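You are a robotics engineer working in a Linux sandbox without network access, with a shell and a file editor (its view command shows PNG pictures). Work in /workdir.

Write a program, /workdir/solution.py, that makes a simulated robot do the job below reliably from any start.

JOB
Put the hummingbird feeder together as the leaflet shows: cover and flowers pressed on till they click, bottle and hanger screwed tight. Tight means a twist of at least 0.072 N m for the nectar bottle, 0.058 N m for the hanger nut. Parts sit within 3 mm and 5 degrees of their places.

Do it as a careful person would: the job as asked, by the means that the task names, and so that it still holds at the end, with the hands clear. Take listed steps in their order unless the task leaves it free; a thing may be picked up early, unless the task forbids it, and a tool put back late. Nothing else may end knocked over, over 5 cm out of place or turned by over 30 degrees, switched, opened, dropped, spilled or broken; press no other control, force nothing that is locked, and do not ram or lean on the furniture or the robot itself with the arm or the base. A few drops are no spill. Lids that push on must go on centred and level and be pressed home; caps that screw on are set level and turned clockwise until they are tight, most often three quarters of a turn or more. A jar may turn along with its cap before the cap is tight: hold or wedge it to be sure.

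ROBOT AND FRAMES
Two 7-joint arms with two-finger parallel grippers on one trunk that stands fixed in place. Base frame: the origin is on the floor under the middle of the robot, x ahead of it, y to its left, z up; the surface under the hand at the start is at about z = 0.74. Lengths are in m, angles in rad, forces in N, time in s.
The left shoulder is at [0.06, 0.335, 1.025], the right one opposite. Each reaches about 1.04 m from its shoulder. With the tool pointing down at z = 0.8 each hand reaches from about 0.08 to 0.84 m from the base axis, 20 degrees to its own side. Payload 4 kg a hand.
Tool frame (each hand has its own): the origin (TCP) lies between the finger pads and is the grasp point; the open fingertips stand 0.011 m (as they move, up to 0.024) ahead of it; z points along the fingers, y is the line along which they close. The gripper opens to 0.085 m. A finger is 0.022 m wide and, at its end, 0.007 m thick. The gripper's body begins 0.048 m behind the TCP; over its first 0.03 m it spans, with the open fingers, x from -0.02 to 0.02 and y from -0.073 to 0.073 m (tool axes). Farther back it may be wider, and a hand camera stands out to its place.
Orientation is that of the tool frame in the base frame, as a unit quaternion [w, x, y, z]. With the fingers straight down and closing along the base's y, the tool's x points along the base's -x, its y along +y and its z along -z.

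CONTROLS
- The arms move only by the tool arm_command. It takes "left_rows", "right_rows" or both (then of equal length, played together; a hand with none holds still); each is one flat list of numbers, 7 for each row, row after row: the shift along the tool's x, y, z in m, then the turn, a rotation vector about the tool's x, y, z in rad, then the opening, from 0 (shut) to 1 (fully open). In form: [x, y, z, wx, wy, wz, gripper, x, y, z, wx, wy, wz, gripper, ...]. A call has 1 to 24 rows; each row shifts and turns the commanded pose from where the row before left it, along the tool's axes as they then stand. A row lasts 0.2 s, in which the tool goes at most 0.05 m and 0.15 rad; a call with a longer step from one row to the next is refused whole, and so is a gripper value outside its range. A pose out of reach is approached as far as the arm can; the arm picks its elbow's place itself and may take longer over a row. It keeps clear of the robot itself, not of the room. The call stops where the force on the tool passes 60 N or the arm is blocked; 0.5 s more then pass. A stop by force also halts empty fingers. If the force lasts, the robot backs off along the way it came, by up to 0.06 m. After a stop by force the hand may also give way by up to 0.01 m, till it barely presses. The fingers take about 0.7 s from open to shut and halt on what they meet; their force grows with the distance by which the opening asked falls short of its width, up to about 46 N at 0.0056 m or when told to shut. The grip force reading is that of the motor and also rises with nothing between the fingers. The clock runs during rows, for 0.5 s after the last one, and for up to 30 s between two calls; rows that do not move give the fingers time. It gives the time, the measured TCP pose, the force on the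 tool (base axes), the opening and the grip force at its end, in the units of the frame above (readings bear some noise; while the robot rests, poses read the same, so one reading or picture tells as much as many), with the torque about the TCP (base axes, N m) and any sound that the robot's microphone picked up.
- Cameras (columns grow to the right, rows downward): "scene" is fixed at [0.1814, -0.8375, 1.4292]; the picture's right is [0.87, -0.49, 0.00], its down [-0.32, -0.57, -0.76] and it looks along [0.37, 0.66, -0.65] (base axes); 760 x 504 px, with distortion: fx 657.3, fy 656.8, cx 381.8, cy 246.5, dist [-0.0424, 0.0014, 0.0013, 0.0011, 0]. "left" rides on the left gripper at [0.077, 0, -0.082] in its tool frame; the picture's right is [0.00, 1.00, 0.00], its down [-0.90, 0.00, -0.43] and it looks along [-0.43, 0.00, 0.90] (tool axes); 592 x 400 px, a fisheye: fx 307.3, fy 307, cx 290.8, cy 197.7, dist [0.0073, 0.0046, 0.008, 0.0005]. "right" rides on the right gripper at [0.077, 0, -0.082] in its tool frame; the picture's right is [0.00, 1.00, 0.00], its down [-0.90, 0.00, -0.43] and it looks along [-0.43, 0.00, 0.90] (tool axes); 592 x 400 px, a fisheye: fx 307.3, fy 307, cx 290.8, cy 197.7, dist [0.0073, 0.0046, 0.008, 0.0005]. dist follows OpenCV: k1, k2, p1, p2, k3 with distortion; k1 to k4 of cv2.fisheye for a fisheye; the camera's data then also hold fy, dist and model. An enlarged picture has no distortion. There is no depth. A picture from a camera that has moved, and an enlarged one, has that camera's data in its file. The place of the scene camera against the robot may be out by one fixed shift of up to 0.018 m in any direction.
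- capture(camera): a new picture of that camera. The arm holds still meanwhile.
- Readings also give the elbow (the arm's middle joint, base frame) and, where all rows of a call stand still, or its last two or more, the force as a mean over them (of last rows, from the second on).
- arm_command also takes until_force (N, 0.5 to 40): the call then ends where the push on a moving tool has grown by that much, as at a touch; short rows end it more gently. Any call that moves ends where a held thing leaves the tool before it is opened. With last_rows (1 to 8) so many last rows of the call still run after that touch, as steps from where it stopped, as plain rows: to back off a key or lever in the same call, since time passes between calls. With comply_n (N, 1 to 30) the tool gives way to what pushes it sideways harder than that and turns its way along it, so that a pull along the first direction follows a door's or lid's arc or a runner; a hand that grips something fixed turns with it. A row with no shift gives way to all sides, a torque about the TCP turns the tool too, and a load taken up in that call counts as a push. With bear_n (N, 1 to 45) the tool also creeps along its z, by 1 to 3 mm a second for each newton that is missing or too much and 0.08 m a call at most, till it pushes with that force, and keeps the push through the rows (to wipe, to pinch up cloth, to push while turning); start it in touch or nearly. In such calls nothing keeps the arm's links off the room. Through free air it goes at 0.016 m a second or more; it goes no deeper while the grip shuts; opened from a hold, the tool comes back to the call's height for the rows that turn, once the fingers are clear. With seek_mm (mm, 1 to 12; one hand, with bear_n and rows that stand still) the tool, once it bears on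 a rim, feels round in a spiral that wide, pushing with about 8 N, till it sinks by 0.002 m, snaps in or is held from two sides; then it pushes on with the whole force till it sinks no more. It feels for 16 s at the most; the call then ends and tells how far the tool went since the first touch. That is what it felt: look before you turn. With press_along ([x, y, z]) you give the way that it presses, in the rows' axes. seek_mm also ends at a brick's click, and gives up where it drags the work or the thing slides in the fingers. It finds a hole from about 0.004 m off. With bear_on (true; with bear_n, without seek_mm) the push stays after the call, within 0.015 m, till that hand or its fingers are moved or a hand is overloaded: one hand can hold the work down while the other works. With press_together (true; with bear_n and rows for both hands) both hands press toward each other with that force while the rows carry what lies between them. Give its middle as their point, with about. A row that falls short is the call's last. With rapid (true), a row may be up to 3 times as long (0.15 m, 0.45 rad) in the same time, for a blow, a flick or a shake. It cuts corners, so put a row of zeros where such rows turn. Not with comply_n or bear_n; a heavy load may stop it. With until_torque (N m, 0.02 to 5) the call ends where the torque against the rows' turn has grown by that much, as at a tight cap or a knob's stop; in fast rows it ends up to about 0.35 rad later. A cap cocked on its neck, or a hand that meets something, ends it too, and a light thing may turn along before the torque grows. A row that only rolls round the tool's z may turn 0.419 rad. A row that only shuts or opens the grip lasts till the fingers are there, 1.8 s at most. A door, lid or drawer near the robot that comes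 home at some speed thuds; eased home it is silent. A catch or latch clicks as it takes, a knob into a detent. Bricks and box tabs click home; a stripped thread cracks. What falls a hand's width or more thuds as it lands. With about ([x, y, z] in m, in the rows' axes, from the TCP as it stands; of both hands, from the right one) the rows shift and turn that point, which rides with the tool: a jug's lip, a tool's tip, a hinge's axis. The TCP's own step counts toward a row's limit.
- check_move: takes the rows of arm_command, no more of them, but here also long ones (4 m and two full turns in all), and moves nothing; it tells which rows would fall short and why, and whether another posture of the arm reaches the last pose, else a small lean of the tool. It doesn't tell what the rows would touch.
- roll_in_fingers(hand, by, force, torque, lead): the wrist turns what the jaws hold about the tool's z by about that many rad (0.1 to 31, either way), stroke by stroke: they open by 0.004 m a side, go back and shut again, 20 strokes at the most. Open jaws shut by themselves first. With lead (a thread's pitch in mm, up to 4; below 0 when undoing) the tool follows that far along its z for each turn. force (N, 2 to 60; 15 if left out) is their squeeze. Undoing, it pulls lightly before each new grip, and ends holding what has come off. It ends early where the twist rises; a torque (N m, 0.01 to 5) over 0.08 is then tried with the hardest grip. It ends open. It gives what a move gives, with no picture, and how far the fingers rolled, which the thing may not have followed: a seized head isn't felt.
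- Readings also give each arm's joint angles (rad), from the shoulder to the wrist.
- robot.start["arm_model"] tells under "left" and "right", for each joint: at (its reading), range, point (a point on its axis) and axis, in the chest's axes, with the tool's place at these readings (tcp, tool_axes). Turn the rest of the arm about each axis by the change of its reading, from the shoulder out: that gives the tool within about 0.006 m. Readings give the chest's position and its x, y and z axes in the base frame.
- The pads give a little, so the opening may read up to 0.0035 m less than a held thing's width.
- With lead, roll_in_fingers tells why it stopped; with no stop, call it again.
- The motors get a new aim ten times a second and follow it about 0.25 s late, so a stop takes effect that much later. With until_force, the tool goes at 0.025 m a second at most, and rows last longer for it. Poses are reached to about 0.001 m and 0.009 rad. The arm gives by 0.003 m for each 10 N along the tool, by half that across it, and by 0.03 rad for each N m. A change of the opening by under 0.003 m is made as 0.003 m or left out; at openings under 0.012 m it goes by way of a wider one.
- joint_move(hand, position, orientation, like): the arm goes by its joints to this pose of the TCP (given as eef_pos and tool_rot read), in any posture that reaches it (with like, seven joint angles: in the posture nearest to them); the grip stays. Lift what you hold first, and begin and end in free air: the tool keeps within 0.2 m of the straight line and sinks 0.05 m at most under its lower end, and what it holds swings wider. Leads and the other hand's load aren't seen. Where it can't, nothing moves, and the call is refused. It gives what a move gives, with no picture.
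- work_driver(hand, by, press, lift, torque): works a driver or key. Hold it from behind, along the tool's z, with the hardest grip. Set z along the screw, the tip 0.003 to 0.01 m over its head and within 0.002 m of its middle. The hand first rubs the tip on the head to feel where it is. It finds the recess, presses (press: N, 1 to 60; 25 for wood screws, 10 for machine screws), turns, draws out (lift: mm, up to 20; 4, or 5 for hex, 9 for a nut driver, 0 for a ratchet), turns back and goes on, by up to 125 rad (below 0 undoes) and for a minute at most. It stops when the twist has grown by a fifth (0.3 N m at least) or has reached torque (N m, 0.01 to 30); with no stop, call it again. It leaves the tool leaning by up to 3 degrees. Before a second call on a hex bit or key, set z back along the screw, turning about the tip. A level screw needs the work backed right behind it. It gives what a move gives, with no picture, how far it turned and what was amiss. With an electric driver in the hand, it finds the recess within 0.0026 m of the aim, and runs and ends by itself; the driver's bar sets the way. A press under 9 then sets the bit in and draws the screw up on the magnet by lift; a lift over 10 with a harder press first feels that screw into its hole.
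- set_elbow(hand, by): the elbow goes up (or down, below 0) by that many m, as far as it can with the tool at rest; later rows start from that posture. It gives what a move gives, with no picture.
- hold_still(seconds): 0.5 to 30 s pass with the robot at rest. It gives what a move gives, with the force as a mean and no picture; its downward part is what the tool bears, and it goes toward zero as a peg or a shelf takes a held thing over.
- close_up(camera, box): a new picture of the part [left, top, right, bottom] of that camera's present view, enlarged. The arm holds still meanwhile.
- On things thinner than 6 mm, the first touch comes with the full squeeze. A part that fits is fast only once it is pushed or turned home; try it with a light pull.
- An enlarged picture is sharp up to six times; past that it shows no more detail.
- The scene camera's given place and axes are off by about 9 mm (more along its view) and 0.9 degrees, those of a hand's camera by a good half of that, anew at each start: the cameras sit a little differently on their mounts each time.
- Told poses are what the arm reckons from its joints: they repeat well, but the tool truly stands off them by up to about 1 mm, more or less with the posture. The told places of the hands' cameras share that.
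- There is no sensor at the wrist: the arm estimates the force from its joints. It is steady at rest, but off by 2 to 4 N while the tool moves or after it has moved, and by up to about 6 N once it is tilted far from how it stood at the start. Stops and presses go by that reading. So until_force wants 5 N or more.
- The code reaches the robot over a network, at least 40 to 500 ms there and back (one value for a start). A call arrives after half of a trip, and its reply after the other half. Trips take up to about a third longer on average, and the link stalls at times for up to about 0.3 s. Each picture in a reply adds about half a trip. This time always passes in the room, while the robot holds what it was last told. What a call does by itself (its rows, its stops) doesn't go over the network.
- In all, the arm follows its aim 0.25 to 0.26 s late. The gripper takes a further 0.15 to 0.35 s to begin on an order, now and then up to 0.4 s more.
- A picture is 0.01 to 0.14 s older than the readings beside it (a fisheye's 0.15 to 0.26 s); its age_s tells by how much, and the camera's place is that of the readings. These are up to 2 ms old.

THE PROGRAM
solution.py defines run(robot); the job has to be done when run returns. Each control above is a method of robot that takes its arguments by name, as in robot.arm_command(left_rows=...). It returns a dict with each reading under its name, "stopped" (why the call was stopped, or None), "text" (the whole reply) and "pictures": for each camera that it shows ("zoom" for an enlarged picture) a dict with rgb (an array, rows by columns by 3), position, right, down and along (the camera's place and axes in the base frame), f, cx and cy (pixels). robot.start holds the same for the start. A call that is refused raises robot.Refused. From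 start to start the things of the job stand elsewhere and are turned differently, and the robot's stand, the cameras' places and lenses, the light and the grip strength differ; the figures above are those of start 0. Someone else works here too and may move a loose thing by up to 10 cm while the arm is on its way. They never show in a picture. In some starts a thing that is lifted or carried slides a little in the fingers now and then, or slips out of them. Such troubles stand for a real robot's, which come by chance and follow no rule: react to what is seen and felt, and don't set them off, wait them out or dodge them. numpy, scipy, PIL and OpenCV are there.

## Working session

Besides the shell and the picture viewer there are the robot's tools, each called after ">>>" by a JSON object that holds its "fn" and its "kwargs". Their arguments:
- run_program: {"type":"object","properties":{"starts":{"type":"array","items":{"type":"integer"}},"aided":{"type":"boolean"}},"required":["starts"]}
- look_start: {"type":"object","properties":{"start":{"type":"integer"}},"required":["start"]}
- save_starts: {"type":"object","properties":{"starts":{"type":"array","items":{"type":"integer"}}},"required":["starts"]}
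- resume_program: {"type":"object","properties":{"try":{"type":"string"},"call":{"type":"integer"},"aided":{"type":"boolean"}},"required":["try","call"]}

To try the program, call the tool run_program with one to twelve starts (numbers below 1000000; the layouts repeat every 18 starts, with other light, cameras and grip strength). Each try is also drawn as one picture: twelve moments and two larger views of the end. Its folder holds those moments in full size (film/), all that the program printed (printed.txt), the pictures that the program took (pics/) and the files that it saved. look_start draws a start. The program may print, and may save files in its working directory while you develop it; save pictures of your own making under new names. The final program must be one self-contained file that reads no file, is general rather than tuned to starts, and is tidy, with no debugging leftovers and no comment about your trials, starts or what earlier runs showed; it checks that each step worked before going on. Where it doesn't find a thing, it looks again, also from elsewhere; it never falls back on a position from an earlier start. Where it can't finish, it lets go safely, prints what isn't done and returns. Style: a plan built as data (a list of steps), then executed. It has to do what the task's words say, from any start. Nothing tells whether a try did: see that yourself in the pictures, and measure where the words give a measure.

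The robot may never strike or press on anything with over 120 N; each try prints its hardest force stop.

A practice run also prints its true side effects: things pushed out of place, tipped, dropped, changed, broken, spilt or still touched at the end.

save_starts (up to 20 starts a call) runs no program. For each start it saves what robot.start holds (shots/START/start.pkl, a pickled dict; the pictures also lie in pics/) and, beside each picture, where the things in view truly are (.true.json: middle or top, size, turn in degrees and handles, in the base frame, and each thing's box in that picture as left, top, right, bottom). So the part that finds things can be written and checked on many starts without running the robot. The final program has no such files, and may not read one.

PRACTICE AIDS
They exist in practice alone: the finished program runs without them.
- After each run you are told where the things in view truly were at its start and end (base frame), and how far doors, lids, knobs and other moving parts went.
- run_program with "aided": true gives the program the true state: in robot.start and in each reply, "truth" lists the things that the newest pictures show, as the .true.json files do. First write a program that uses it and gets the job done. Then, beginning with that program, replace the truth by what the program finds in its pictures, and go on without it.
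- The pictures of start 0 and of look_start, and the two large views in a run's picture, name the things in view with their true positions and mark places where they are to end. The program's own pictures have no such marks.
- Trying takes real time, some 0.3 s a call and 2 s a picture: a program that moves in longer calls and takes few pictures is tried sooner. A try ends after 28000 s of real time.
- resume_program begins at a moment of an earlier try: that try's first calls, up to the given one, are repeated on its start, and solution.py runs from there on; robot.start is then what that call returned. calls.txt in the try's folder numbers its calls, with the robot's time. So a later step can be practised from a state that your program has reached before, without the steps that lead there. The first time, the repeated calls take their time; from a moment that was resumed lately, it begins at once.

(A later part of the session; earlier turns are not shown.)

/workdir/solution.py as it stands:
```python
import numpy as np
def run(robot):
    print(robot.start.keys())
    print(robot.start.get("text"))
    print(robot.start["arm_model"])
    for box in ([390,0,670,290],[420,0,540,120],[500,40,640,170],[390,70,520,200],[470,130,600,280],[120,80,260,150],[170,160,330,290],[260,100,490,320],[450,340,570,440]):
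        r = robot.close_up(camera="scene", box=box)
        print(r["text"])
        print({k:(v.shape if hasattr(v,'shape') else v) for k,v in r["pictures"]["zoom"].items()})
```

```bash
cd /workdir; cat > /tmp/list.py <<'EOF'
import json,pickle
for s in range(18):
    d={}
    seen=[]
    for cam in ('scene','left','right'):
        for t in json.load(open(f'shots/{s}/pics/000_{cam}.true.json'))['things']:
            key=(t['name'],tuple(t['centre']))
            if key not in d: d[key]=dict(t,cams='')
            d[key]['cams']+=cam[0]
    st=pickle.load(open(f'shots/{s}/start.pkl','rb'))
    print('== start',s, st['left_eef_pos'], st['right_eef_pos'], st['pictures']['scene']['position'], st['chest position'])
    for k,t in sorted(d.items()):
        print('  ',t['name'].ljust(14),t['centre'],t['size'],'yaw',t['yaw'],'tilt',t['tilt'],t['foot_top_z'],t['cams'], [k for k in t if k not in ('name','centre','size','yaw','tilt','foot_top_z','box','cams')] or '')
EOF
python3 /tmp/list.py | head -160
python3 - <<'EOF'
from PIL import Image
for g in range(3):
    im=Image.new('RGB',(760*2,504*3))
    for i in range(6):
        im.paste(Image.open(f'/workdir/shots/{g*6+i}/pics/000_scene.png'),((i%2)*760,(i//2)*504))
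    im.save(f'/tmp/sc{g}.png')
EOF
```

```text
== start 0 [0.4429, 0.1222, 1.0644] [0.4751, -0.266, 1.0467] [ 0.1814 -0.8375  1.4292] [-0.0001, -0.0, 1.0246]
   ant moat       [0.36, 0.14, 0.75] [0.044, 0.044, 0.02] yaw -116.0 tilt 0 [0.74, 0.76] slr 
   basin cover    [0.59, -0.272, 0.756] [0.128, 0.126, 0.032] yaw -98.0 tilt 0 [0.74, 0.772] slr 
   bottle seal    [0.348, 0.043, 0.744] [0.038, 0.038, 0.008] yaw 19.0 tilt 0 [0.74, 0.748] slr 
   feeder basin   [0.565, -0.093, 0.754] [0.132, 0.132, 0.028] yaw 106.0 tilt 0 [0.74, 0.768] slr 
   feeder flower  [0.332, -0.085, 0.751] [0.024, 0.023, 0.022] yaw -121.0 tilt 0 [0.74, 0.763] slr 
   feeder flower  [0.335, -0.404, 0.751] [0.024, 0.023, 0.022] yaw -162.0 tilt 0 [0.74, 0.763] slr 
   feeder flower  [0.373, -0.132, 0.751] [0.024, 0.023, 0.022] yaw 9.0 tilt 0 [0.74, 0.763] slr 
   feeder flower  [0.421, -0.021, 0.751] [0.024, 0.023, 0.022] yaw -92.0 tilt 0 [0.74, 0.763] slr 
   feeder flower  [0.443, -0.129, 0.751] [0.024, 0.023, 0.022] yaw 30.0 tilt 0 [0.74, 0.763] slr 
   feeder flower  [0.45, -0.075, 0.751] [0.024, 0.023, 0.022] yaw -143.0 tilt 0 [0.74, 0.763] slr 
   flower holder  [0.435, -0.295, 0.749] [0.15, 0.1, 0.018] yaw -90.0 tilt 0 [0.74, 0.758] slr 
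   hanger nut     [0.513, 0.368, 0.748] [0.029, 0.021, 0.039] yaw -44.0 tilt 108 [0.731, 0.764] slr 
   leaflet        [0.81, -0.142, 0.873] [0.42, 0.193, 0.265] yaw -88.0 tilt 0 [0.74, 1.005] slr 
   nectar bottle  [0.389, 0.348, 0.769] [0.058, 0.058, 0.164] yaw 166.0 tilt 89 [0.739, 0.798] slr 
   perch ring     [0.592, 0.154, 0.747] [0.174, 0.171, 0.015] yaw -82.0 tilt 0 [0.74, 0.755] slr 
   rain guard     [0.555, -0.487, 0.757] [0.112, 0.112, 0.034] yaw 106.0 tilt 0 [0.74, 0.774] slr 
== start 1 [0.4456, 0.1141, 1.0721] [0.5119, -0.3847, 1.0748] [ 0.1715 -0.6068  1.5713] [0.0, -0.0, 1.0249]
   ant moat       [0.523, 0.129, 0.75] [0.044, 0.044, 0.02] yaw -9.0 tilt 0 [0.74, 0.76] slr 
   basin cover    [0.773, -0.244, 0.756] [0.128, 0.126, 0.032] yaw -99.0 tilt 0 [0.74, 0.772] slr 
   bottle seal    [0.428, -0.251, 0.744] [0.038, 0.038, 0.008] yaw -72.0 tilt 0 [0.74, 0.748] slr 
   feeder basin   [0.662, -0.068, 0.754] [0.132, 0.132, 0.028] yaw -105.0 tilt 0 [0.74, 0.768] slr 
   feeder flower  [0.453, -0.361, 0.751] [0.024, 0.023, 0.022] yaw -45.0 tilt 0 [0.74, 0.763] slr 
   feeder flower  [0.473, -0.033, 0.751] [0.024, 0.023, 0.022] yaw 18.0 tilt 0 [0.74, 0.763] slr 
   feeder flower  [0.475, -0.095, 0.751] [0.024, 0.023, 0.022] yaw -127.0 tilt 0 [0.74, 0.763] slr 
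   feeder flower  [0.529, -0.022, 0.751] [0.024, 0.023, 0.022] yaw 105.0 tilt 0 [0.74, 0.763] slr 
   feeder flower  [0.657, -0.376, 0.751] [0.024, 0.023, 0.022] yaw 100.0 tilt 0 [0.74, 0.763] slr 
   feeder flower  [0.801, -0.378, 0.751] [0.024, 0.023, 0.022] yaw -94.0 tilt 0 [0.74, 0.763] slr 
   flower holder  [0.535, -0.295, 0.749] [0.15, 0.1, 0.018] yaw -90.0 tilt 0 [0.74, 0.758] slr 
   hanger nut     [0.606, 0.259, 0.748] [0.029, 0.021, 0.039] yaw -94.0 tilt 108 [0.731, 0.764] slr 
   nectar bottle  [0.894, 0.178, 0.769] [0.058, 0.058, 0.164] yaw 12.0 tilt 89 [0.739, 0.798] slr 
   perch ring     [0.653, 0.132, 0.747] [0.174, 0.171, 0.015] yaw 87.0 tilt 0 [0.74, 0.755] slr 
   rain guard     [0.562, -0.494, 0.757] [0.112, 0.112, 0.034] yaw -126.0 tilt 0 [0.74, 0.774] slr 
== start 2 [0.5133, 0.1774, 1.0114] [0.4904, -0.2361, 1.0625] [ 0.2356 -0.7956  1.4228] [0.0001, -0.0002, 1.0248]
   ant moat       [0.426, 0.071, 0.75] [0.044, 0.044, 0.02] yaw 155.0 tilt 0 [0.74, 0.76] slr 
   basin cover    [0.609, -0.181, 0.756] [0.128, 0.126, 0.032] yaw -101.0 tilt 0 [0.74, 0.772] slr 
   bottle seal    [0.346, -0.025, 0.744] [0.038, 0.038, 0.008] yaw 4.0 tilt 0 [0.74, 0.748] slr 
   feeder basin   [0.541, -0.005, 0.754] [0.132, 0.132, 0.028] yaw -94.0 tilt 0 [0.74, 0.768] slr 
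   feeder flower  [0.349, -0.078, 0.751] [0.024, 0.023, 0.022] yaw -2.0 tilt 0 [0.74, 0.763] slr 
   feeder flower  [0.405, -0.412, 0.751] [0.024, 0.023, 0.022] yaw 96.0 tilt 0 [0.74, 0.763] slr 
   feeder flower  [0.407, -0.078, 0.751] [0.024, 0.023, 0.022] yaw -64.0 tilt 0 [0.74, 0.763] slr 
   feeder flower  [0.437, -0.142, 0.751] [0.024, 0.023, 0.022] yaw -129.0 tilt 0 [0.74, 0.763] slr 
   feeder flower  [0.488, -0.122, 0.751] [0.024, 0.023, 0.022] yaw 97.0 tilt 0 [0.74, 0.763] slr 
   feeder flower  [0.661, -0.017, 0.751] [0.024, 0.023, 0.022] yaw 88.0 tilt 0 [0.74, 0.763] slr 
   flower holder  [0.435, -0.245, 0.749] [0.15, 0.1, 0.018] yaw -90.0 tilt 0 [0.74, 0.758] slr 
   hanger nut     [0.713, 0.422, 0.748] [0.029, 0.021, 0.039] yaw -159.0 tilt 108 [0.731, 0.764] slr 
   leaflet        [0.827, -0.033, 0.873] [0.42, 0.193, 0.265] yaw -86.0 tilt 0 [0.74, 1.005] slr 
   nectar bottle  [0.39, 0.266, 0.769] [0.058, 0.058, 0.164] yaw 98.0 tilt 89 [0.739, 0.798] slr 
   perch ring     [0.579, 0.225, 0.747] [0.174, 0.171, 0.015] yaw 174.0 tilt 0 [0.74, 0.755] slr 
   rain guard     [0.59, -0.389, 0.757] [0.112, 0.112, 0.034] yaw 22.0 tilt 0 [0.74, 0.774] slr 
== start 3 [0.4745, 0.2648, 1.0192] [0.5074, -0.1944, 1.0235] [0.2014 0.8059 1.4798] [-0.0, -0.0002, 1.0248]
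   ant moat       [0.837, 0.424, 0.75] [0.044, 0.044, 0.02] yaw -163.0 tilt 0 [0.74, 0.76] slr 
   basin cover    [0.628, -0.132, 0.756] [0.128, 0.126, 0.032] yaw -83.0 tilt 0 [0.74, 0.772] slr 
   bottle seal    [0.627, 0.581, 0.744] [0.038, 0.038, 0.008] yaw -96.0 tilt 0 [0.74, 0.748] slr 
   feeder basin   [0.556, 0.079, 0.754] [0.132, 0.132, 0.028] yaw -86.0 tilt 0 [0.74, 0.768] slr 
   feeder flower  [0.359, -0.143, 0.751] [0.024, 0.023, 0.022] yaw -169.0 tilt 0 [0.74, 0.763] slr 
   feeder flower  [0.449, 0.034, 0.751] [0.024, 0.023, 0.022] yaw -172.0 tilt 0 [0.74, 0.763] slr 
   feeder flower  [0.505, -0.035, 0.751] [0.024, 0.023, 0.022] yaw -72.0 tilt 0 [0.74, 0.763] slr 
   feeder flower  [0.653, -0.255, 0.751] [0.024, 0.023, 0.022] yaw -119.0 tilt 0 [0.74, 0.763] slr 
   feeder flower  [0.726, 0.098, 0.751] [0.024, 0.023, 0.022] yaw -134.0 tilt 0 [0.74, 0.763] slr 
   feeder flower  [0.752, -0.083, 0.751] [0.024, 0.023, 0.022] yaw 83.0 tilt 0 [0.74, 0.763] slr 
   flower holder  [0.485, -0.145, 0.749] [0.15, 0.1, 0.018] yaw -90.0 tilt 0 [0.74, 0.758] slr 
   hanger nut     [0.405, 0.359, 0.748] [0.029, 0.021, 0.039] yaw 32.0 tilt 108 [0.731, 0.764] slr 
   nectar bottle  [0.547, 0.494, 0.769] [0.058, 0.058, 0.164] yaw -162.0 tilt 89 [0.739, 0.798] slr 
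   perch ring     [0.587, 0.306, 0.747] [0.174, 0.171, 0.015] yaw 166.0 tilt 0 [0.74, 0.755] slr 
   rain guard     [0.564, -0.371, 0.757] [0.112, 0.112, 0.034] yaw 58.0 tilt 0 [0.74, 0.774] slr 
== start 4 [0.4578, 0.0405, 0.9948] [0.4951, -0.4148, 0.9811] [ 0.165  -1.1124  1.6036] [-0.0001, 0.0, 1.0247]
   ant moat       [0.428, 0.051, 0.75] [0.044, 0.044, 0.02] yaw -15.0 tilt 0 [0.74, 0.76] slr 
   basin cover    [0.672, -0.285, 0.756] [0.128, 0.126, 0.032] yaw -74.0 tilt 0 [0.74, 0.772] slr 
   bottle seal    [0.403, 0.127, 0.744] [0.038, 0.038, 0.008] yaw 128.0 tilt 0 [0.74, 0.748] slr 
   feeder basin   [0.544, -0.09, 0.754] [0.132, 0.132, 0.028] yaw 1.0 tilt 0 [0.74, 0.768] slr 
   feeder flower  [0.377, -0.129, 0.751] [0.024, 0.023, 0.022] yaw -26.0 tilt 0 [0.74, 0.763] slr 
   feeder flower  [0.382, -0.404, 0.751] [0.024, 0.023, 0.022] yaw 152.0 tilt 0 [0.74, 0.763] slr 
   feeder flower  [0.411, -0.078, 0.751] [0.024, 0.023, 0.022] yaw -144.0 tilt 0 [0.74, 0.763] slr 
   feeder flower  [0.418, -0.011, 0.751] [0.024, 0.023, 0.022] yaw -48.0 tilt 0 [0.74, 0.763] slr 
   feeder flower  [0.443, -0.161, 0.751] [0.024, 0.023, 0.022] yaw -121.0 tilt 0 [0.74, 0.763] slr 
   feeder flower  [0.486, -0.455, 0.751] [0.024, 0.023, 0.022] yaw -89.0 tilt 0 [0.74, 0.763] slr 
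   flower holder  [0.485, -0.295, 0.749] [0.15, 0.1, 0.018] yaw -90.0 tilt 0 [0.74, 0.758] slr 
   hanger nut     [0.658, 0.377, 0.748] [0.029, 0.021, 0.039] yaw 7.0 tilt 108 [0.731, 0.764] slr 
   nectar bottle  [0.721, -0.054, 0.769] [0.058, 0.058, 0.164] yaw -92.0 tilt 89 [0.739, 0.798] slr 
   perch ring     [0.618, 0.193, 0.747] [0.174, 0.171, 0.015] yaw -41.0 tilt 0 [0.74, 0.755] slr 
   rain guard     [0.62, -0.454, 0.757] [0.112, 0.112, 0.034] yaw -16.0 tilt 0 [0.74, 0.774] slr 
== start 5 [0.5087, 0.1907, 1.0182] [0.4862, -0.2427, 1.0379] [ 0.293  -0.7962  1.3935] [-0.0001, -0.0002, 1.0248]
   ant moat       [0.367, 0.36, 0.75] [0.044, 0.044, 0.02] yaw -140.0 tilt 0 [0.74, 0.76] slr 
   basin cover    [0.584, -0.171, 0.756] [0.128, 0.126, 0.032] yaw -81.0 tilt 0 [0.74, 0.772] slr 
   bottle seal    [0.573, 0.054, 0.744] [0.038, 0.038, 0.008] yaw 148.0 tilt 0 [0.74, 0.748] slr 
   feeder basin   [0.422, -0.031, 0.754] [0.132, 0.132, 0.028] yaw 88.0 tilt 0 [0.74, 0.768] slr 
   feeder flower  [0.311, 0.094, 0.751] [0.024, 0.023, 0.022] yaw 4.0 tilt 0 [0.74, 0.763] slr 
   feeder flower  [0.334, -0.357, 0.751] [0.024, 0.023, 0.022] yaw -66.0 tilt 0 [0.74, 0.763] slr 
   feeder flower  [0.385, -0.31, 0.751] [0.024, 0.023, 0.022] yaw -86.0 tilt 0 [0.74, 0.763] slr 
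   feeder flower  [0.573, -0.047, 0.751] [0.024, 0.023, 0.022] yaw 5.0 tilt 0 [0.74, 0.763] slr 
   feeder flower  [0.649, -0.032, 0.751] [0.024, 0.023, 0.022] yaw -10.0 tilt 0 [0.74, 0.763] slr 
   feeder flower  [0.701, -0.035, 0.751] [0.024, 0.023, 0.022] yaw -90.0 tilt 0 [0.74, 0.763] slr 
   flower holder  [0.435, -0.195, 0.749] [0.15, 0.1, 0.018] yaw -90.0 tilt 0 [0.74, 0.758] slr 
   hanger nut     [0.76, 0.321, 0.748] [0.029, 0.021, 0.039] yaw -93.0 tilt 108 [0.731, 0.764] slr 
   leaflet        [0.855, -0.026, 0.873] [0.42, 0.193, 0.265] yaw -85.0 tilt 0 [0.74, 1.005] slr 
   nectar bottle  [0.643, 0.264, 0.769] [0.058, 0.058, 0.164] yaw -140.0 tilt 89 [0.739, 0.798] slr 
   perch ring     [0.451, 0.191, 0.747] [0.174, 0.171, 0.015] yaw -7.0 tilt 0 [0.74, 0.755] slr 
   rain guard     [0.594, -0.34, 0.757] [0.112, 0.112, 0.034] yaw 118.0 tilt 0 [0.74, 0.774] slr 
== start 6 [0.4376, 0.1416, 1.0691] [0.4997, -0.3019, 1.0091] [ 0.136  -0.6625  1.9372] [0.0001, -0.0001, 1.0249]
   ant moat       [0.508, 0.206, 0.75] [0.044, 0.044, 0.02] yaw 157.0 tilt 0 [0.74, 0.76] slr 
   basin cover    [0.732, -0.123, 0.756] [0.128, 0.126, 0.032] yaw -90.0 tilt 0 [0.74, 0.772] slr 
   bottle seal    [0.532, 0.397, 0.744] [0.038, 0.038, 0.008] yaw 116.0 tilt 0 [0.74, 0.748] slr 
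   feeder basin   [0.549, 0.013, 0.754] [0.132, 0.132, 0.028] yaw 31.0 tilt 0 [0.74, 0.768] slr 
   feeder flower  [0.439, -0.21, 0.751] [0.024, 0.023, 0.022] yaw 168.0 tilt 0 [0.74, 0.763] slr 
   feeder flower  [0.508, -0.339, 0.751] [0.024, 0.023, 0.022] yaw 91.0 tilt 0 [0.74, 0.763] slr 
   feeder flower  [0.613, -0.334, 0.751] [0.024, 0.023, 0.022] yaw -179.0 tilt 0 [0.74, 0.763] slr 
   feeder flower  [0.688, 0.035, 0.751] [0.024, 0.023, 0.022] yaw 78.0 tilt 0 [0.74, 0.763] slr 
   feeder flower  [0.748, -0.014, 0.751] [0.024, 0.023, 0.022] yaw -10.0 tilt 0 [0.74, 0.763] slr 
   feeder flower  [0.776, -0.227, 0.751] [0.024, 0.023, 0.022] yaw -88.0 tilt 0 [0.74, 0.763] slr 
   flower holder  [0.535, -0.195, 0.749] [0.15, 0.1, 0.018] yaw -90.0 tilt 0 [0.74, 0.758] slr 
   hanger nut     [0.501, 0.303, 0.748] [0.029, 0.021, 0.039] yaw 109.0 tilt 108 [0.731, 0.764] slr 
   nectar bottle  [0.804, 0.376, 0.769] [0.058, 0.058, 0.164] yaw 29.0 tilt 89 [0.739, 0.798] slr 
   perch ring     [0.697, 0.312, 0.747] [0.174, 0.171, 0.015] yaw -47.0 tilt 0 [0.74, 0.755] slr 
   rain guard     [0.73, -0.385, 0.757] [0.112, 0.112, 0.034] yaw -102.0 tilt 0 [0.74, 0.774] slr 
== start 7 [0.4251, 0.1739, 1.0811] [0.5113, -0.1837, 1.0401] [ 0.1309 -1.0634  1.7128] [0.0001, -0.0001, 1.0247]
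   ant moat       [0.385, 0.222, 0.75] [0.044, 0.044, 0.02] yaw 14.0 tilt 0 [0.74, 0.76] slr 
   basin cover    [0.592, -0.22, 0.756] [0.128, 0.126, 0.032] yaw 14.0 tilt 0 [0.74, 0.772] slr 
   bottle seal    [0.378, -0.004, 0.744] [0.038, 0.038, 0.008] yaw -56.0 tilt 0 [0.74, 0.748] slr 
   feeder basin   [0.567, -0.029, 0.754] [0.132, 0.132, 0.028] yaw -119.0 tilt 0 [0.74, 0.768] slr 
   feeder flower  [0.335, -0.189, 0.751] [0.024, 0.023, 0.022] yaw -121.0 tilt 0 [0.74, 0.763] slr 
   feeder flower  [0.362, -0.061, 0.751] [0.024, 0.023, 0.022] yaw 16.0 tilt 0 [0.74, 0.763] slr 
   feeder flower  [0.367, 0.101, 0.751] [0.024, 0.023, 0.022] yaw 83.0 tilt 0 [0.74, 0.763] slr 
   feeder flower  [0.419, -0.408, 0.751] [0.024, 0.023, 0.022] yaw -129.0 tilt 0 [0.74, 0.763] slr 
   feeder flower  [0.423, -0.066, 0.751] [0.024, 0.023, 0.022] yaw 45.0 tilt 0 [0.74, 0.763] slr 
   feeder flower  [0.439, -0.126, 0.751] [0.024, 0.023, 0.022] yaw 42.0 tilt 0 [0.74, 0.763] slr 
   flower holder  [0.435, -0.245, 0.749] [0.15, 0.1, 0.018] yaw -90.0 tilt 0 [0.74, 0.758] slr 
   hanger nut     [0.444, 0.303, 0.748] [0.029, 0.021, 0.039] yaw -11.0 tilt 108 [0.731, 0.764] slr 
   leaflet        [0.812, -0.054, 0.873] [0.42, 0.193, 0.265] yaw -88.0 tilt 0 [0.74, 1.005] slr 
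   nectar bottle  [0.6, 0.427, 0.769] [0.058, 0.058, 0.164] yaw 121.0 tilt 89 [0.739, 0.798] slr 
   perch ring     [0.592, 0.214, 0.747] [0.174, 0.171, 0.015] yaw -88.0 tilt 0 [0.74, 0.755] slr 
   rain guard     [0.66, -0.415, 0.757] [0.112, 0.112, 0.034] yaw -99.0 tilt 0 [0.74, 0.774] slr 
== start 8 [0.4506, 0.0909, 1.0412] [0.4714, -0.2705, 1.0398] [ 0.35   -0.8535  1.4455] [-0.0001, 0.0002, 1.0248]
   ant moat       [0.428, 0.067, 0.75] [0.044, 0.044, 0.02] yaw -49.0 tilt 0 [0.74, 0.76] slr 
   basin cover    [0.706, -0.225, 0.756] [0.128, 0.126, 0.032] yaw -88.0 tilt 0 [0.74, 0.772] slr 
   bottle seal    [0.511, 0.169, 0.744] [0.038, 0.038, 0.008] yaw -36.0 tilt 0 [0.74, 0.748] slr 
   feeder basin   [0.665, -0.059, 0.754] [0.132, 0.132, 0.028] yaw 176.0 tilt 0 [0.74, 0.768] slr 
   feeder flower  [0.497, -0.016, 0.751] [0.024, 0.023, 0.022] yaw 87.0 tilt 0 [0.74, 0.763] slr 
   feeder flower  [0.511, 0.041, 0.751] [0.024, 0.023, 0.022] yaw -166.0 tilt 0 [0.74, 0.763] slr 
   feeder flower  [0.541, -0.361, 0.751] [0.024, 0.023, 0.022] yaw 43.0 tilt 0 [0.74, 0.763] slr 
   feeder flower  [0.627, -0.447, 0.751] [0.024, 0.023, 0.022] yaw -117.0 tilt 0 [0.74, 0.763] slr 
   feeder flower  [0.682, -0.323, 0.751] [0.024, 0.023, 0.022] yaw -114.0 tilt 0 [0.74, 0.763] slr 
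   feeder flower  [0.761, -0.328, 0.751] [0.024, 0.023, 0.022] yaw 27.0 tilt 0 [0.74, 0.763] slr 
   flower holder  [0.535, -0.245, 0.749] [0.15, 0.1, 0.018] yaw -90.0 tilt 0 [0.74, 0.758] slr 
   hanger nut     [0.516, 0.344, 0.748] [0.029, 0.021, 0.039] yaw 124.0 tilt 108 [0.731, 0.764] slr 
   nectar bottle  [0.736, 0.36, 0.769] [0.058, 0.058, 0.164] yaw -12.0 tilt 89 [0.739, 0.798] slr 
   perch ring     [0.725, 0.181, 0.747] [0.174, 0.171, 0.015] yaw -175.0 tilt 0 [0.74, 0.755] slr 
   rain guard     [0.767, -0.438, 0.757] [0.112, 0.112, 0.034] yaw -55.0 tilt 0 [0.74, 0.774] slr 
== start 9 [0.4583, 0.0372, 0.9811] [0.5614, -0.4307, 1.005] [0.3569 0.7144 1.3969] [0.0001, 0.0, 1.0248]
   ant moat       [0.709, 0.182, 0.75] [0.044, 0.044, 0.02] yaw 26.0 tilt 0 [0.74, 0.76] slr 
   basin cover    [0.599, -0.32, 0.756] [0.128, 0.126, 0.032] yaw -87.0 tilt 0 [0.74, 0.772] slr 
   bottle seal    [0.392, -0.15, 0.744] [0.038, 0.038, 0.008] yaw 114.0 tilt 0 [0.74, 0.748] slr 
   feeder basin   [0.605, -0.114, 0.754] [0.132, 0.132, 0.028] yaw -93.0 tilt 0 [0.74, 0.768] slr 
   feeder flower  [0.328, -0.182, 0.751] [0.024, 0.023, 0.022] yaw -167.0 tilt 0 [0.74, 0.763] slr 
   feeder flower  [0.343, -0.303, 0.751] [0.024, 0.023, 0.022] yaw 136.0 tilt 0 [0.74, 0.763] slr 
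   feeder flower  [0.386, -0.216, 0.751] [0.024, 0.023, 0.022] yaw -76.0 tilt 0 [0.74, 0.763] slr 
   feeder flower  [0.449, -0.504, 0.751] [0.024, 0.023, 0.022] yaw -72.0 tilt 0 [0.74, 0.763] slr 
   feeder flower  [0.48, -0.183, 0.751] [0.024, 0.023, 0.022] yaw 126.0 tilt 0 [0.74, 0.763] slr 
   feeder flower  [0.678, -0.456, 0.751] [0.024, 0.023, 0.022] yaw 154.0 tilt 0 [0.74, 0.763] slr 
   flower holder  [0.435, -0.345, 0.749] [0.15, 0.1, 0.018] yaw -90.0 tilt 0 [0.74, 0.758] slr Traceback (most recent call last):
  File "/tmp/list.py", line 11, in <module>
    print('== start',s, st['left_eef_pos'], st['right_eef_pos'], st['pictures']['scene']['position'], st['chest position'])
    ~~~~~^^^^^^^^^^^^^^^^^^^^^^^^^^^^^^^^^^^^^^^^^^^^^^^^^^^^^^^^^^^^^^^^^^^^^^^^^^^^^^^^^^^^^^^^^^^^^^^^^^^^^^^^^^^^^^^^^^
BrokenPipeError: [Errno 32] Broken pipe
```

View /tmp/sc0.png

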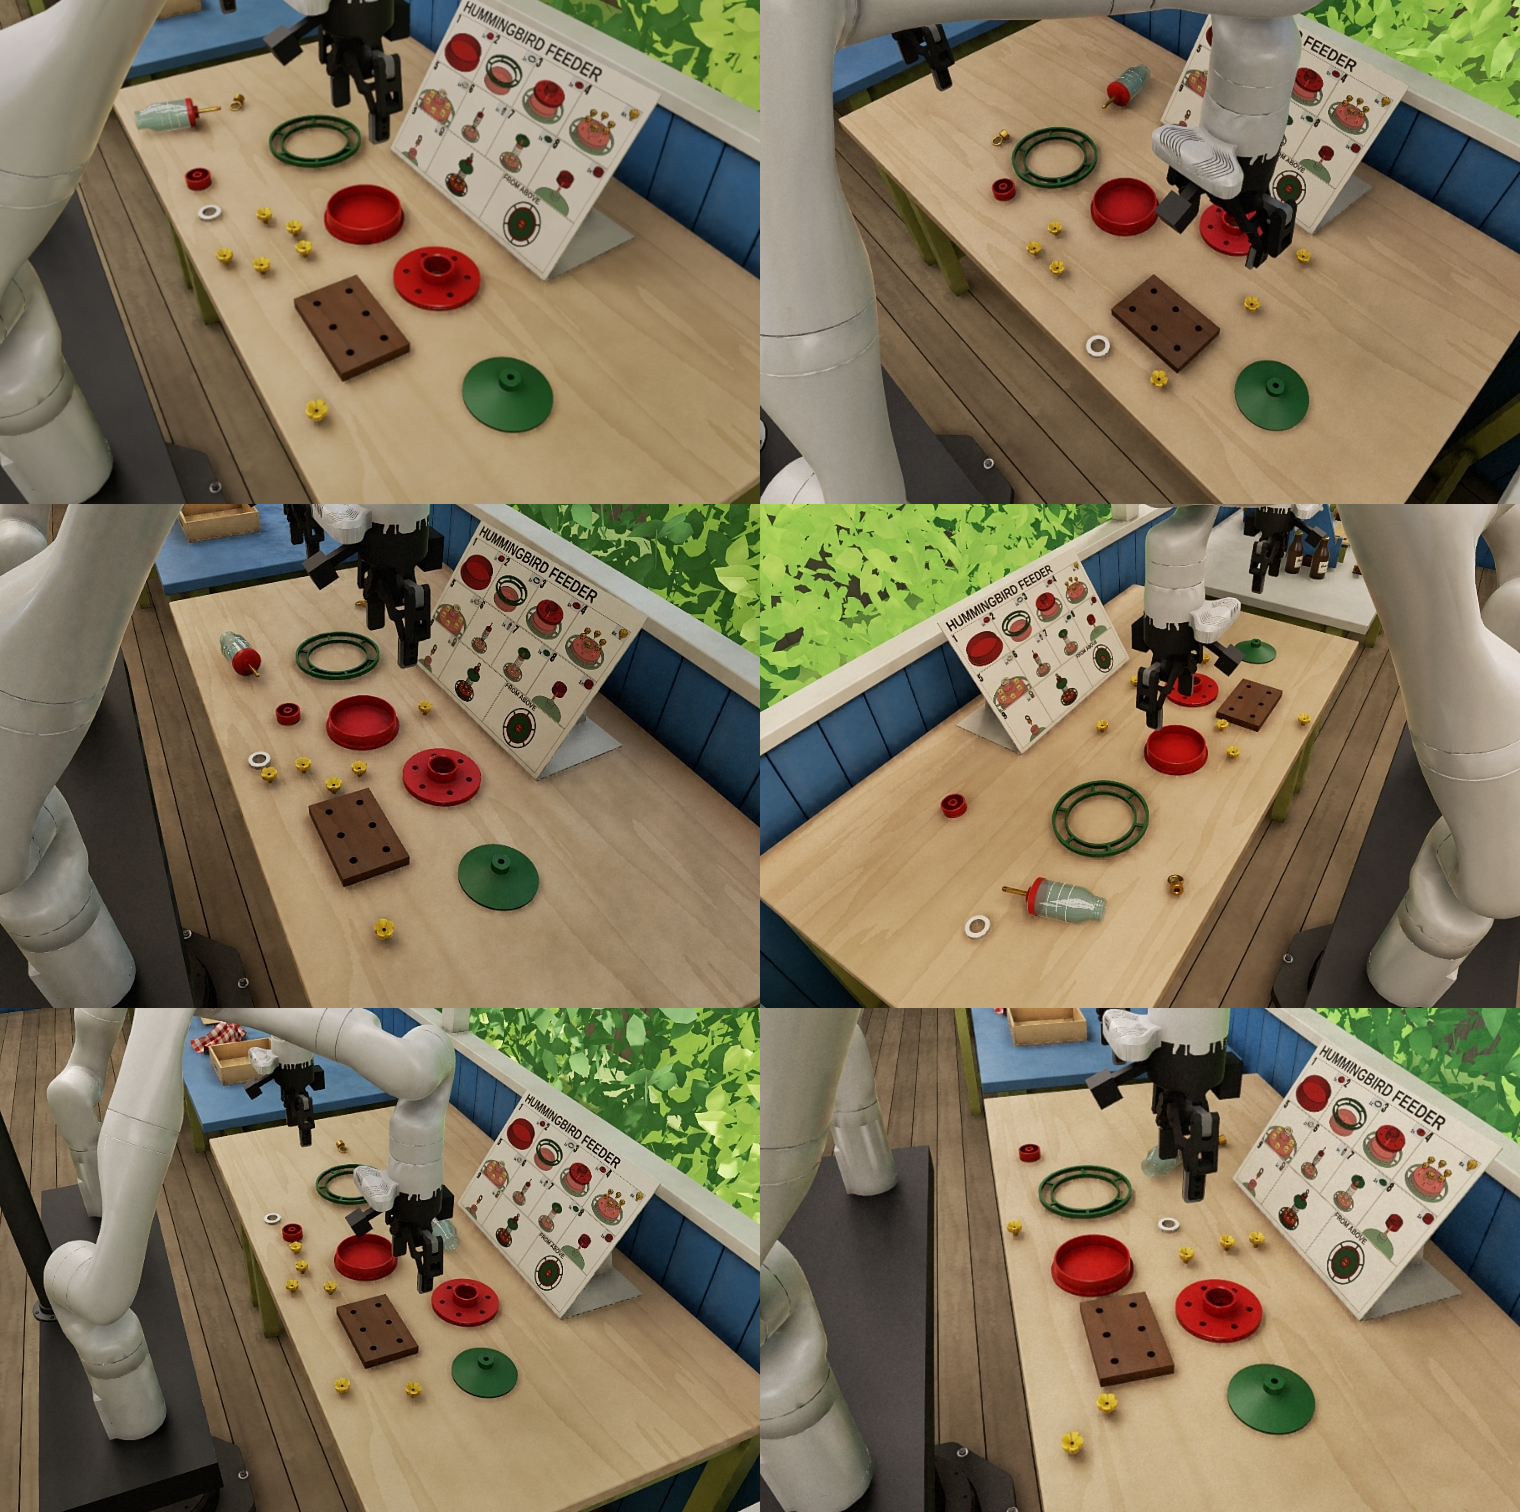

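```bash
cd /workdir; cat > /tmp/list2.py <<'EOF'
import json,pickle
ab={'ant moat':'moat','basin cover':'cov','bottle seal':'seal','feeder basin':'bas','feeder flower':'f','flower holder':'hold','hanger nut':'nut','leaflet':'leaf','nectar bottle':'bot','perch ring':'ring','rain guard':'guard'}
sizes={}
for s in range(18):
    d={}
    for cam in ('scene','left','right'):
        for t in json.load(open(f'shots/{s}/pics/000_{cam}.true.json'))['things']:
            d[(t['name'],tuple(t['centre']))]=t
            sizes.setdefault(t['name'],set()).add((tuple(t['size']),t['tilt'],tuple(t['foot_top_z'])))
    if s>=9:
      print(s,' '.join(f"{ab.get(k[0],k[0])}({int(k[1][0]*100)},{int(k[1][1]*100)}"+(f",{int(t['yaw'])}" if ab.get(k[0]) in('bot','nut','leaf') else '')+")" for k,t in sorted(d.items())))
for k,v in sizes.items(): print(k,v)
EOF
python3 /tmp/list2.py
```

```text
9 moat(70,18) cov(59,-32) seal(39,-15) bas(60,-11) f(32,-18) f(34,-30) f(38,-21) f(44,-50) f(48,-18) f(67,-45) hold(43,-34) nut(33,18,70) leaf(84,-17,-96) bot(46,28,132) ring(46,9) guard(55,-51)
10 moat(71,40) cov(63,-15) seal(44,19) bas(60,3) f(41,-7) f(44,19) f(45,6) f(54,-31) f(73,0) f(75,-10) hold(48,-19) nut(49,24,16) bot(50,46,-51) ring(63,26) guard(69,-32)
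11 moat(35,22) cov(46,-43) seal(64,28) bas(52,9) f(32,-31) f(33,-8) f(43,-5) f(56,-32) f(63,-33) f(64,-42) hold(43,-24) nut(38,0,165) leaf(77,1,-90) bot(73,36,-117) ring(48,40) guard(58,-12)
12 moat(40,9) cov(59,-32) seal(40,0) bas(54,-14) f(33,-2) f(36,-11) f(46,-48) f(51,-48) f(56,-46) f(67,-21) hold(43,-34) nut(51,30,-62) leaf(83,-21,-83) bot(39,25,-61) ring(58,14) guard(53,-60)
13 moat(72,0) cov(71,-19) seal(49,32) bas(58,-1) f(52,-37) f(54,10) f(58,-43) f(59,10) f(66,-47) f(80,0) hold(53,-24) nut(71,8,-167) bot(73,42,-36) ring(69,23) guard(70,-35)
14 moat(44,-2) cov(70,-31) seal(67,-6) bas(56,-10) f(38,-41) f(38,-28) f(46,10) f(47,-23) f(53,-22) f(57,-28) hold(48,-34) nut(39,8,-85) bot(51,33,134) ring(64,10) guard(53,-54)
15 moat(50,23) cov(64,-10) seal(40,20) bas(53,9) f(38,1) f(39,-10) f(40,14) f(47,-1) f(59,-30) f(65,2) hold(48,-14) nut(73,44,151) bot(59,55,76) ring(65,26) guard(45,-36)
16 moat(60,34) cov(58,-33) seal(35,12) bas(51,-2) f(34,-13) f(35,-7) f(45,-50) f(47,-42) f(54,-19) f(66,-14) hold(43,-29) nut(62,-1,37) leaf(84,-7,-97) bot(47,32,160) ring(60,15) guard(70,-51)
17 moat(41,18) cov(65,-19) seal(57,-4) bas(44,-7) f(38,-18) f(39,-37) f(42,2) f(59,-43) f(62,-38) f(69,-36) hold(48,-29) nut(44,11,-174) bot(53,33,-160) ring(59,13) guard(46,-50)
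feeder basin {((0.132, 0.132, 0.028), 0, (0.74, 0.768))}
perch ring {((0.174, 0.171, 0.015), 0, (0.74, 0.755))}
bottle seal {((0.038, 0.038, 0.008), 0, (0.74, 0.748))}
rain guard {((0.112, 0.112, 0.034), 0, (0.74, 0.774))}
ant moat {((0.044, 0.044, 0.02), 0, (0.74, 0.76))}
basin cover {((0.128, 0.126, 0.032), 0, (0.74, 0.772))}
feeder flower {((0.024, 0.023, 0.022), 0, (0.74, 0.763)), ((0.024, 0.023, 0.022), 43, (0.734, 0.767))}
nectar bottle {((0.058, 0.058, 0.164), 89, (0.739, 0.798))}
hanger nut {((0.029, 0.021, 0.039), 108, (0.731, 0.764))}
flower holder {((0.15, 0.1, 0.018), 0, (0.74, 0.758))}
leaflet {((0.42, 0.193, 0.265), 0, (0.74, 1.005))}
```

```bash
cd /workdir; python3 - <<'EOF'
import json
for s in range(18):
    d={}
    for cam in ('scene','left','right'):
        for t in json.load(open(f'shots/{s}/pics/000_{cam}.true.json'))['things']:
            if t['name']=='feeder flower' and t['tilt']>0: print(s,cam,t)
EOF
python3 - <<'EOF'
from PIL import Image
im=Image.new('RGB',(380*4,252*3))
for i in range(12):
    im.paste(Image.open(f'/workdir/shots/{6+i}/pics/000_scene.png').resize((380,252),Image.LANCZOS),((i%4)*380,(i//4)*252))
im.save(f'/tmp/sc.png')
EOF
```

```text
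10 scene {'name': 'feeder flower', 'centre': [0.44, 0.193, 0.751], 'size': [0.024, 0.023, 0.022], 'yaw': -12.0, 'tilt': 43, 'foot_top_z': [0.734, 0.767], 'box': [401, 280, 415, 291]}
10 left {'name': 'feeder flower', 'centre': [0.44, 0.193, 0.751], 'size': [0.024, 0.023, 0.022], 'yaw': -12.0, 'tilt': 43, 'foot_top_z': [0.734, 0.767], 'box': [215, 79, 240, 104]}
10 right {'name': 'feeder flower', 'centre': [0.44, 0.193, 0.751], 'size': [0.024, 0.023, 0.022], 'yaw': -12.0, 'tilt': 43, 'foot_top_z': [0.734, 0.767], 'box': [564, 93, 585, 117]}
```

View /tmp/sc.png

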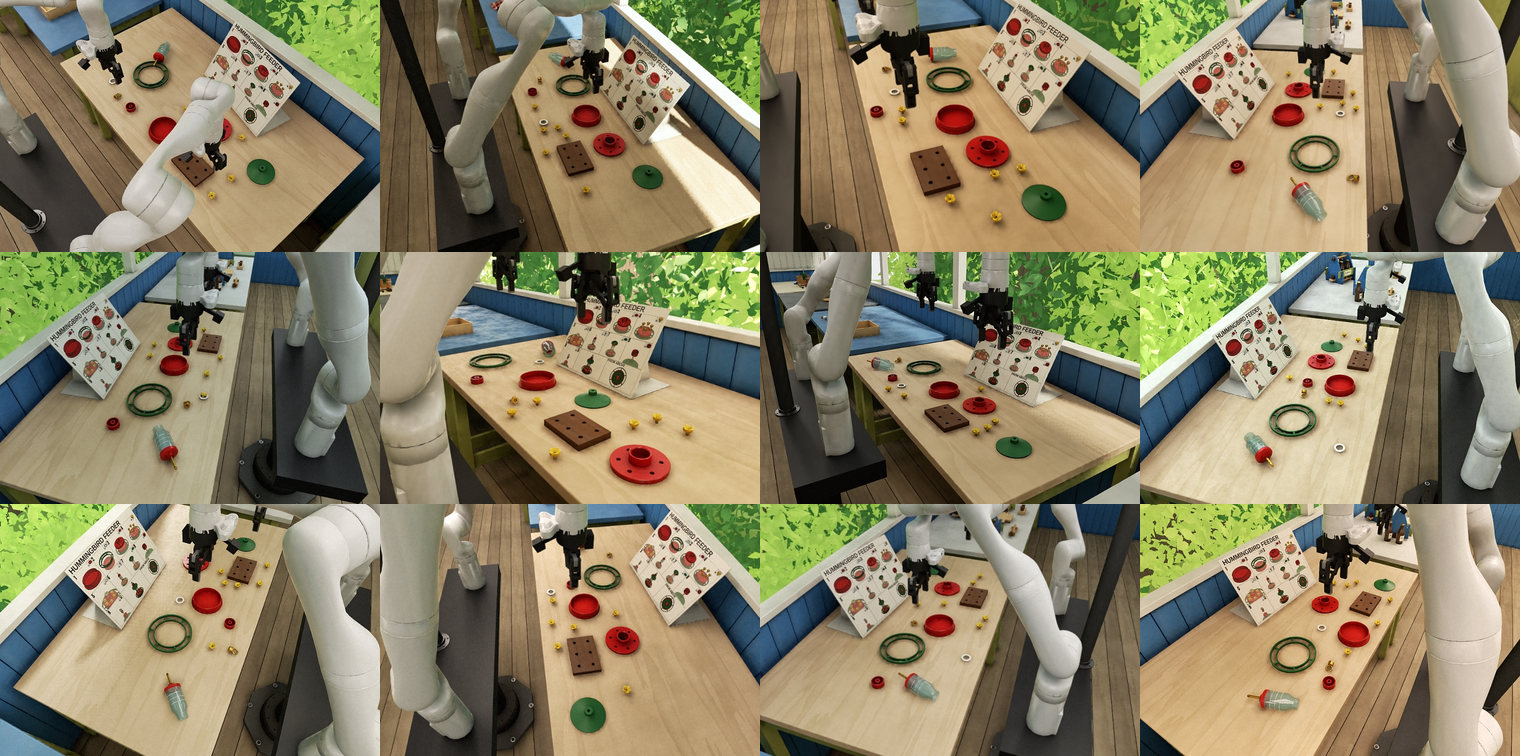

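```bash
mkdir -p /workdir/dev && cd /workdir && cat > dev/base0.py <<'EOF'
import numpy as np, pickle, time
from scipy.spatial.transform import Rotation as Rot
np.set_printoptions(precision=4, suppress=True, linewidth=160)
DOWN = np.array([[-1.,0,0],[0,1,0],[0,0,-1]])
def Rz(a): return Rot.from_rotvec([0,0,a]).as_matrix()
def Ry(a): return Rot.from_rotvec([0,a,0]).as_matrix()
def Rx(a): return Rot.from_rotvec([a,0,0]).as_matrix()
def q2R(q): return Rot.from_quat([q[1],q[2],q[3],q[0]]).as_matrix()
def R2q(R):
    q=Rot.from_matrix(R).as_quat(); return [q[3],q[0],q[1],q[2]]
def ori(yaw=0,tilt=0):
    "yaw: heading of the tool's -x; tilt>0 leans the fingers forward (camera below)"
    return Rz(yaw)@Ry(-tilt)@DOWN
CAM=np.array([0.077,0,-0.082])
class B:
    def __init__(s,robot):
        s.r=robot; s.last=robot.start; s.grip={h:min(1,robot.start[h+'_gripper_width']/0.085) for h in('left','right')}; s.log=[]; s.truth={}
        s.note(robot.start,'start',{})
    def note(s,r,name,kw):
        if 'left_eef_pos' in r: s.last=r
        s.log.append((name,kw,{k:v for k,v in r.items() if k!='pictures'}))
        return r
    def call(s,name,**kw):
        return s.note(getattr(s.r,name)(**kw),name,kw)
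    def pose(s,h): return np.array(s.last[h+'_eef_pos']), q2R(s.last[h+'_tool_rot'])
    def rows(s,h,p,R,g=None,step=0.04,turn=0.13,p0=None,R0=None):
        if p0 is None: p0,R0=s.pose(h)
        g=s.grip[h] if g is None else g
        p=np.array(p,float); w=Rot.from_matrix(R0.T@R).as_rotvec()
        n=max(1,int(np.ceil(max(np.linalg.norm(p-p0)/step,np.linalg.norm(w)/turn))))
        out=[];Rc=R0;dR=Rot.from_rotvec(w/n).as_matrix()
        for i in range(n):
            out.append([*(Rc.T@(p-p0)/n),*(w/n),g]); Rc=Rc@dR
        return out
    def cmd(s,h,rows,**kw):
        for i in range(0,len(rows),24):
            r=s.call('arm_command',**{h+'_rows':[float(x) for row in rows[i:i+24] for x in row]},**kw)
            if r['stopped']: print('STOP',r['stopped']); break
        s.grip[h]=rows[-1][6]
        return r
    def go(s,h,p,R=None,g=None,step=0.04,turn=0.13,**kw):
        if R is None: R=s.pose(h)[1]
        r=s.cmd(h,s.rows(h,p,R,g,step,turn),**kw)
        p1,R1=s.pose(h); e=np.linalg.norm(p1-p); a=np.linalg.norm(Rot.from_matrix(R.T@R1).as_rotvec())
        if e>0.002 or a>0.02: print('go',h,'err',p1-p,round(a,4))
        return r
    def jaw(s,h,g): return s.cmd(h,[[0,0,0,0,0,0,g]])
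    def show(s,h,tag=''):
        r=s.last; print(tag,'t',r['time_s'],np.array(r[h+'_eef_pos']),'F',r[h+'_contact_force'],'T',r[h+'_wrist_torque'],'w',r[h+'_gripper_width'],r[h+'_finger_force'],'stop',r['stopped'],[l for l in r['text'].split('\n') if not l.startswith(('left_','right_','time_s','chest'))])
    def save(s): pickle.dump(s.log,open('log.pkl','wb'))
    def thing(s,name):
        for n,kw,r in reversed(s.log):
            c=[t for t in r.get('truth',[]) if t['name']==name]
            if c: return c
EOF
cat dev/base0.py > solution.py; cat >> solution.py <<'EOF'
def run(robot):
    b=B(robot)
    t0=time.time()
    print(b.thing('nectar bottle'))
    r=b.go('left',[0.45,0.14,0.95],ori(0))
    print(r['text'], r.keys(), r['pictures'].keys(), time.time()-t0)
    for i in range(3):
        r=b.go('left',[0.45,0.14,0.95],ori(0)); b.show('left'); print(r['left_tool_rot'], time.time()-t0)
    r=b.call('capture',camera='left'); print(r['text'],r.keys(), time.time()-t0)
    print({k:(v.shape if k=='rgb' else v) for k,v in r['pictures']['left'].items()})
    for box in ([200,100,400,300],[0,0,592,400],[400,0,592,130],[150,200,450,400]):
        r=b.call('close_up',camera='left',box=box); print(r['text'],r.keys(), time.time()-t0)
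        print({k:(v.shape if k=='rgb' else v) for k,v in r['pictures']['zoom'].items()})
    r=b.call('check_move',left_rows=[-0.6,0,0,0,0,0,1]); print(r['text'],r.keys())
    r=b.call('check_move',left_rows=[0,0,0,0,0,1.5,1,0,0,0,0,0,1.5,1]); print(r['text'],r.keys())
    r=b.call('check_move',left_rows=[0,0,0,0,0,-1.5,1,0,0,0,0,0,-1.5,1]); print(r['text'],r.keys())
    for g in (0.75,0.5,0.25,0.1,0):
        b.jaw('left',g); b.show('left',g)
        b.call('close_up',camera='left',box=[150,200,450,400])
    b.save()
EOF
```

```text
(no output)
```

>>> {"fn": "run_program", "kwargs": {"starts": [0], "aided": true}}

```text
start 0: the program ran to its end; ended at 13 s after 22 calls; force stops 0; side effects: none; picture: runs/003_start0/film.png
truly, at the start (base frame, m): feeder basin middle [0.565, -0.093, 0.754], turned 106.0 degrees; perch ring middle [0.592, 0.154, 0.747], turned -82.0 degrees; bottle seal middle [0.348, 0.043, 0.744], turned 19.0 degrees; rain guard middle [0.555, -0.487, 0.757], turned 106.0 degrees; ant moat middle [0.36, 0.14, 0.75], turned -116.0 degrees; basin cover middle [0.59, -0.272, 0.756], turned -98.0 degrees; feeder flower middle [0.421, -0.021, 0.751], turned -92.0 degrees; feeder flower middle [0.332, -0.085, 0.751], turned -121.0 degrees; feeder flower middle [0.335, -0.404, 0.751], turned -162.0 degrees; feeder flower middle [0.443, -0.129, 0.751], turned 30.0 degrees; feeder flower middle [0.373, -0.132, 0.751], turned 9.0 degrees; feeder flower middle [0.45, -0.075, 0.751], turned -143.0 degrees; nectar bottle middle [0.389, 0.348, 0.769], turned 166.0 degrees; hanger nut middle [0.513, 0.368, 0.748], turned -44.0 degrees; flower holder middle [0.435, -0.295, 0.749], turned -90.0 degrees; leaflet middle [0.81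, -0.142, 0.873], turned -88.0 degrees
truly, at the end (base frame, m): feeder basin middle [0.565, -0.093, 0.754], turned 106.0 degrees; perch ring middle [0.592, 0.154, 0.747], turned -82.0 degrees; bottle seal middle [0.348, 0.043, 0.744], turned 19.0 degrees; rain guard middle [0.555, -0.487, 0.757], turned 106.0 degrees; ant moat middle [0.36, 0.14, 0.75], turned -116.0 degrees; basin cover middle [0.59, -0.272, 0.756], turned -98.0 degrees; feeder flower middle [0.421, -0.021, 0.751], turned -92.0 degrees; feeder flower middle [0.332, -0.085, 0.751], turned -121.0 degrees; feeder flower middle [0.335, -0.404, 0.751], turned -162.0 degrees; feeder flower middle [0.443, -0.129, 0.751], turned 30.0 degrees; feeder flower middle [0.373, -0.132, 0.751], turned 9.0 degrees; feeder flower middle [0.45, -0.075, 0.751], turned -143.0 degrees; nectar bottle middle [0.389, 0.348, 0.769], turned 166.0 degrees; hanger nut middle [0.513, 0.368, 0.748], turned -44.0 degrees; flower holder middle [0.435, -0.295, 0.749], turned -90.0 degrees; leaflet middle [0.81, -0.142, 0.873], turned -88.0 degrees
725, 0.1406, 1.0312]), 'right': array([ 0.0016,  1.    , -0.0009]), 'down': array([ 0.9028, -0.0009,  0.4303]), 'along': array([ 0.4303, -0.0015, -0.9028]), 'f': 138.0, 'cx': 295.8, 'cy': 295.8, 'age_s': 0.224, 'rgb': (592, 592, 3)}
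1.01 times; it has an f, cx and cy of its own dict_keys(['stopped', 'text', '1.01 times; it has an f, cx and cy of its own', 'truth', 'pictures']) 7.2147417068481445
{'position': array([0.3725, 0.1406, 1.0311]), 'right': array([ 0.0016,  1.    , -0.0009]), 'down': array([ 0.9028, -0.0009,  0.4302]), 'along': array([ 0.4302, -0.0016, -0.9028]), 'f': 309.9, 'cx': -72.7, 'cy': 664.3, 'age_s': 0.218, 'rgb': (592, 592, 3)}
1.53 times; it has an f, cx and cy of its own dict_keys(['stopped', 'text', '1.53 times; it has an f, cx and cy of its own', 'truth', 'pictures']) 8.34816312789917
{'position': array([0.3725, 0.1406, 1.0311]), 'right': array([ 0.0016,  1.    , -0.0009]), 'down': array([ 0.9028, -0.0009,  0.4301]), 'along': array([ 0.4301, -0.0015, -0.9028]), 'f': 470.5, 'cx': 273.9, 'cy': 91.8, 'age_s': 0.219, 'rgb': (592, 592, 3)}
left hand would fall short: row 1 (row 1: joint 4 at its end (1 is at the shoulder); short by 0.318 m and 0.0 rad; no clear posture reaches the last pose from here) dict_keys(['stopped', 'text', 'left hand would fall short', 'truth', 'pictures'])
left hand would fall short: row 2 (row 2: joint 6, 7 at its end (1 is at the shoulder); short by 0.001 m and 1.466 rad; another posture of the arm reaches the last pose) dict_keys(['stopped', 'text', 'left hand would fall short', 'truth', 'pictures'])
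every row is in reach dict_keys(['stopped', 'text', 'every row is in reach', 'truth', 'pictures'])
0.75 t 6.7 [0.4498 0.1402 0.9502] F [0.0, -1.1, -1.3] T [0.15, 0.09, 0.01] w 0.0644 0.1 stop None ["left joints allow a turn about the tool's z of: [1.396, -6.283]"]
0.5 t 8.2 [0.4497 0.1403 0.9502] F [0.1, -1.1, -1.3] T [0.15, 0.11, 0.01] w 0.0424 0.0 stop None ["left joints allow a turn about the tool's z of: [1.396, -6.283]"]
0.25 t 9.8 [0.4498 0.1403 0.9502] F [-0.1, -1.4, -1.2] T [0.19, 0.08, 0.01] w 0.0212 0.1 stop None ["left joints allow a turn about the tool's z of: [1.396, -6.283]"]
0.1 t 11.3 [0.4498 0.1402 0.9502] F [-0.3, -1.4, -1.3] T [0.19, 0.07, 0.01] w 0.0088 0.0 stop None ["left joints allow a turn about the tool's z of: [1.396, -6.283]"]
0 t 12.5 [0.4498 0.1402 0.9502] F [-0.2, -1.0, -1.3] T [0.14, 0.07, 0.01] w 0.0 37.4 stop None ["left joints allow a turn about the tool's z of: [1.396, -6.283]"]
```

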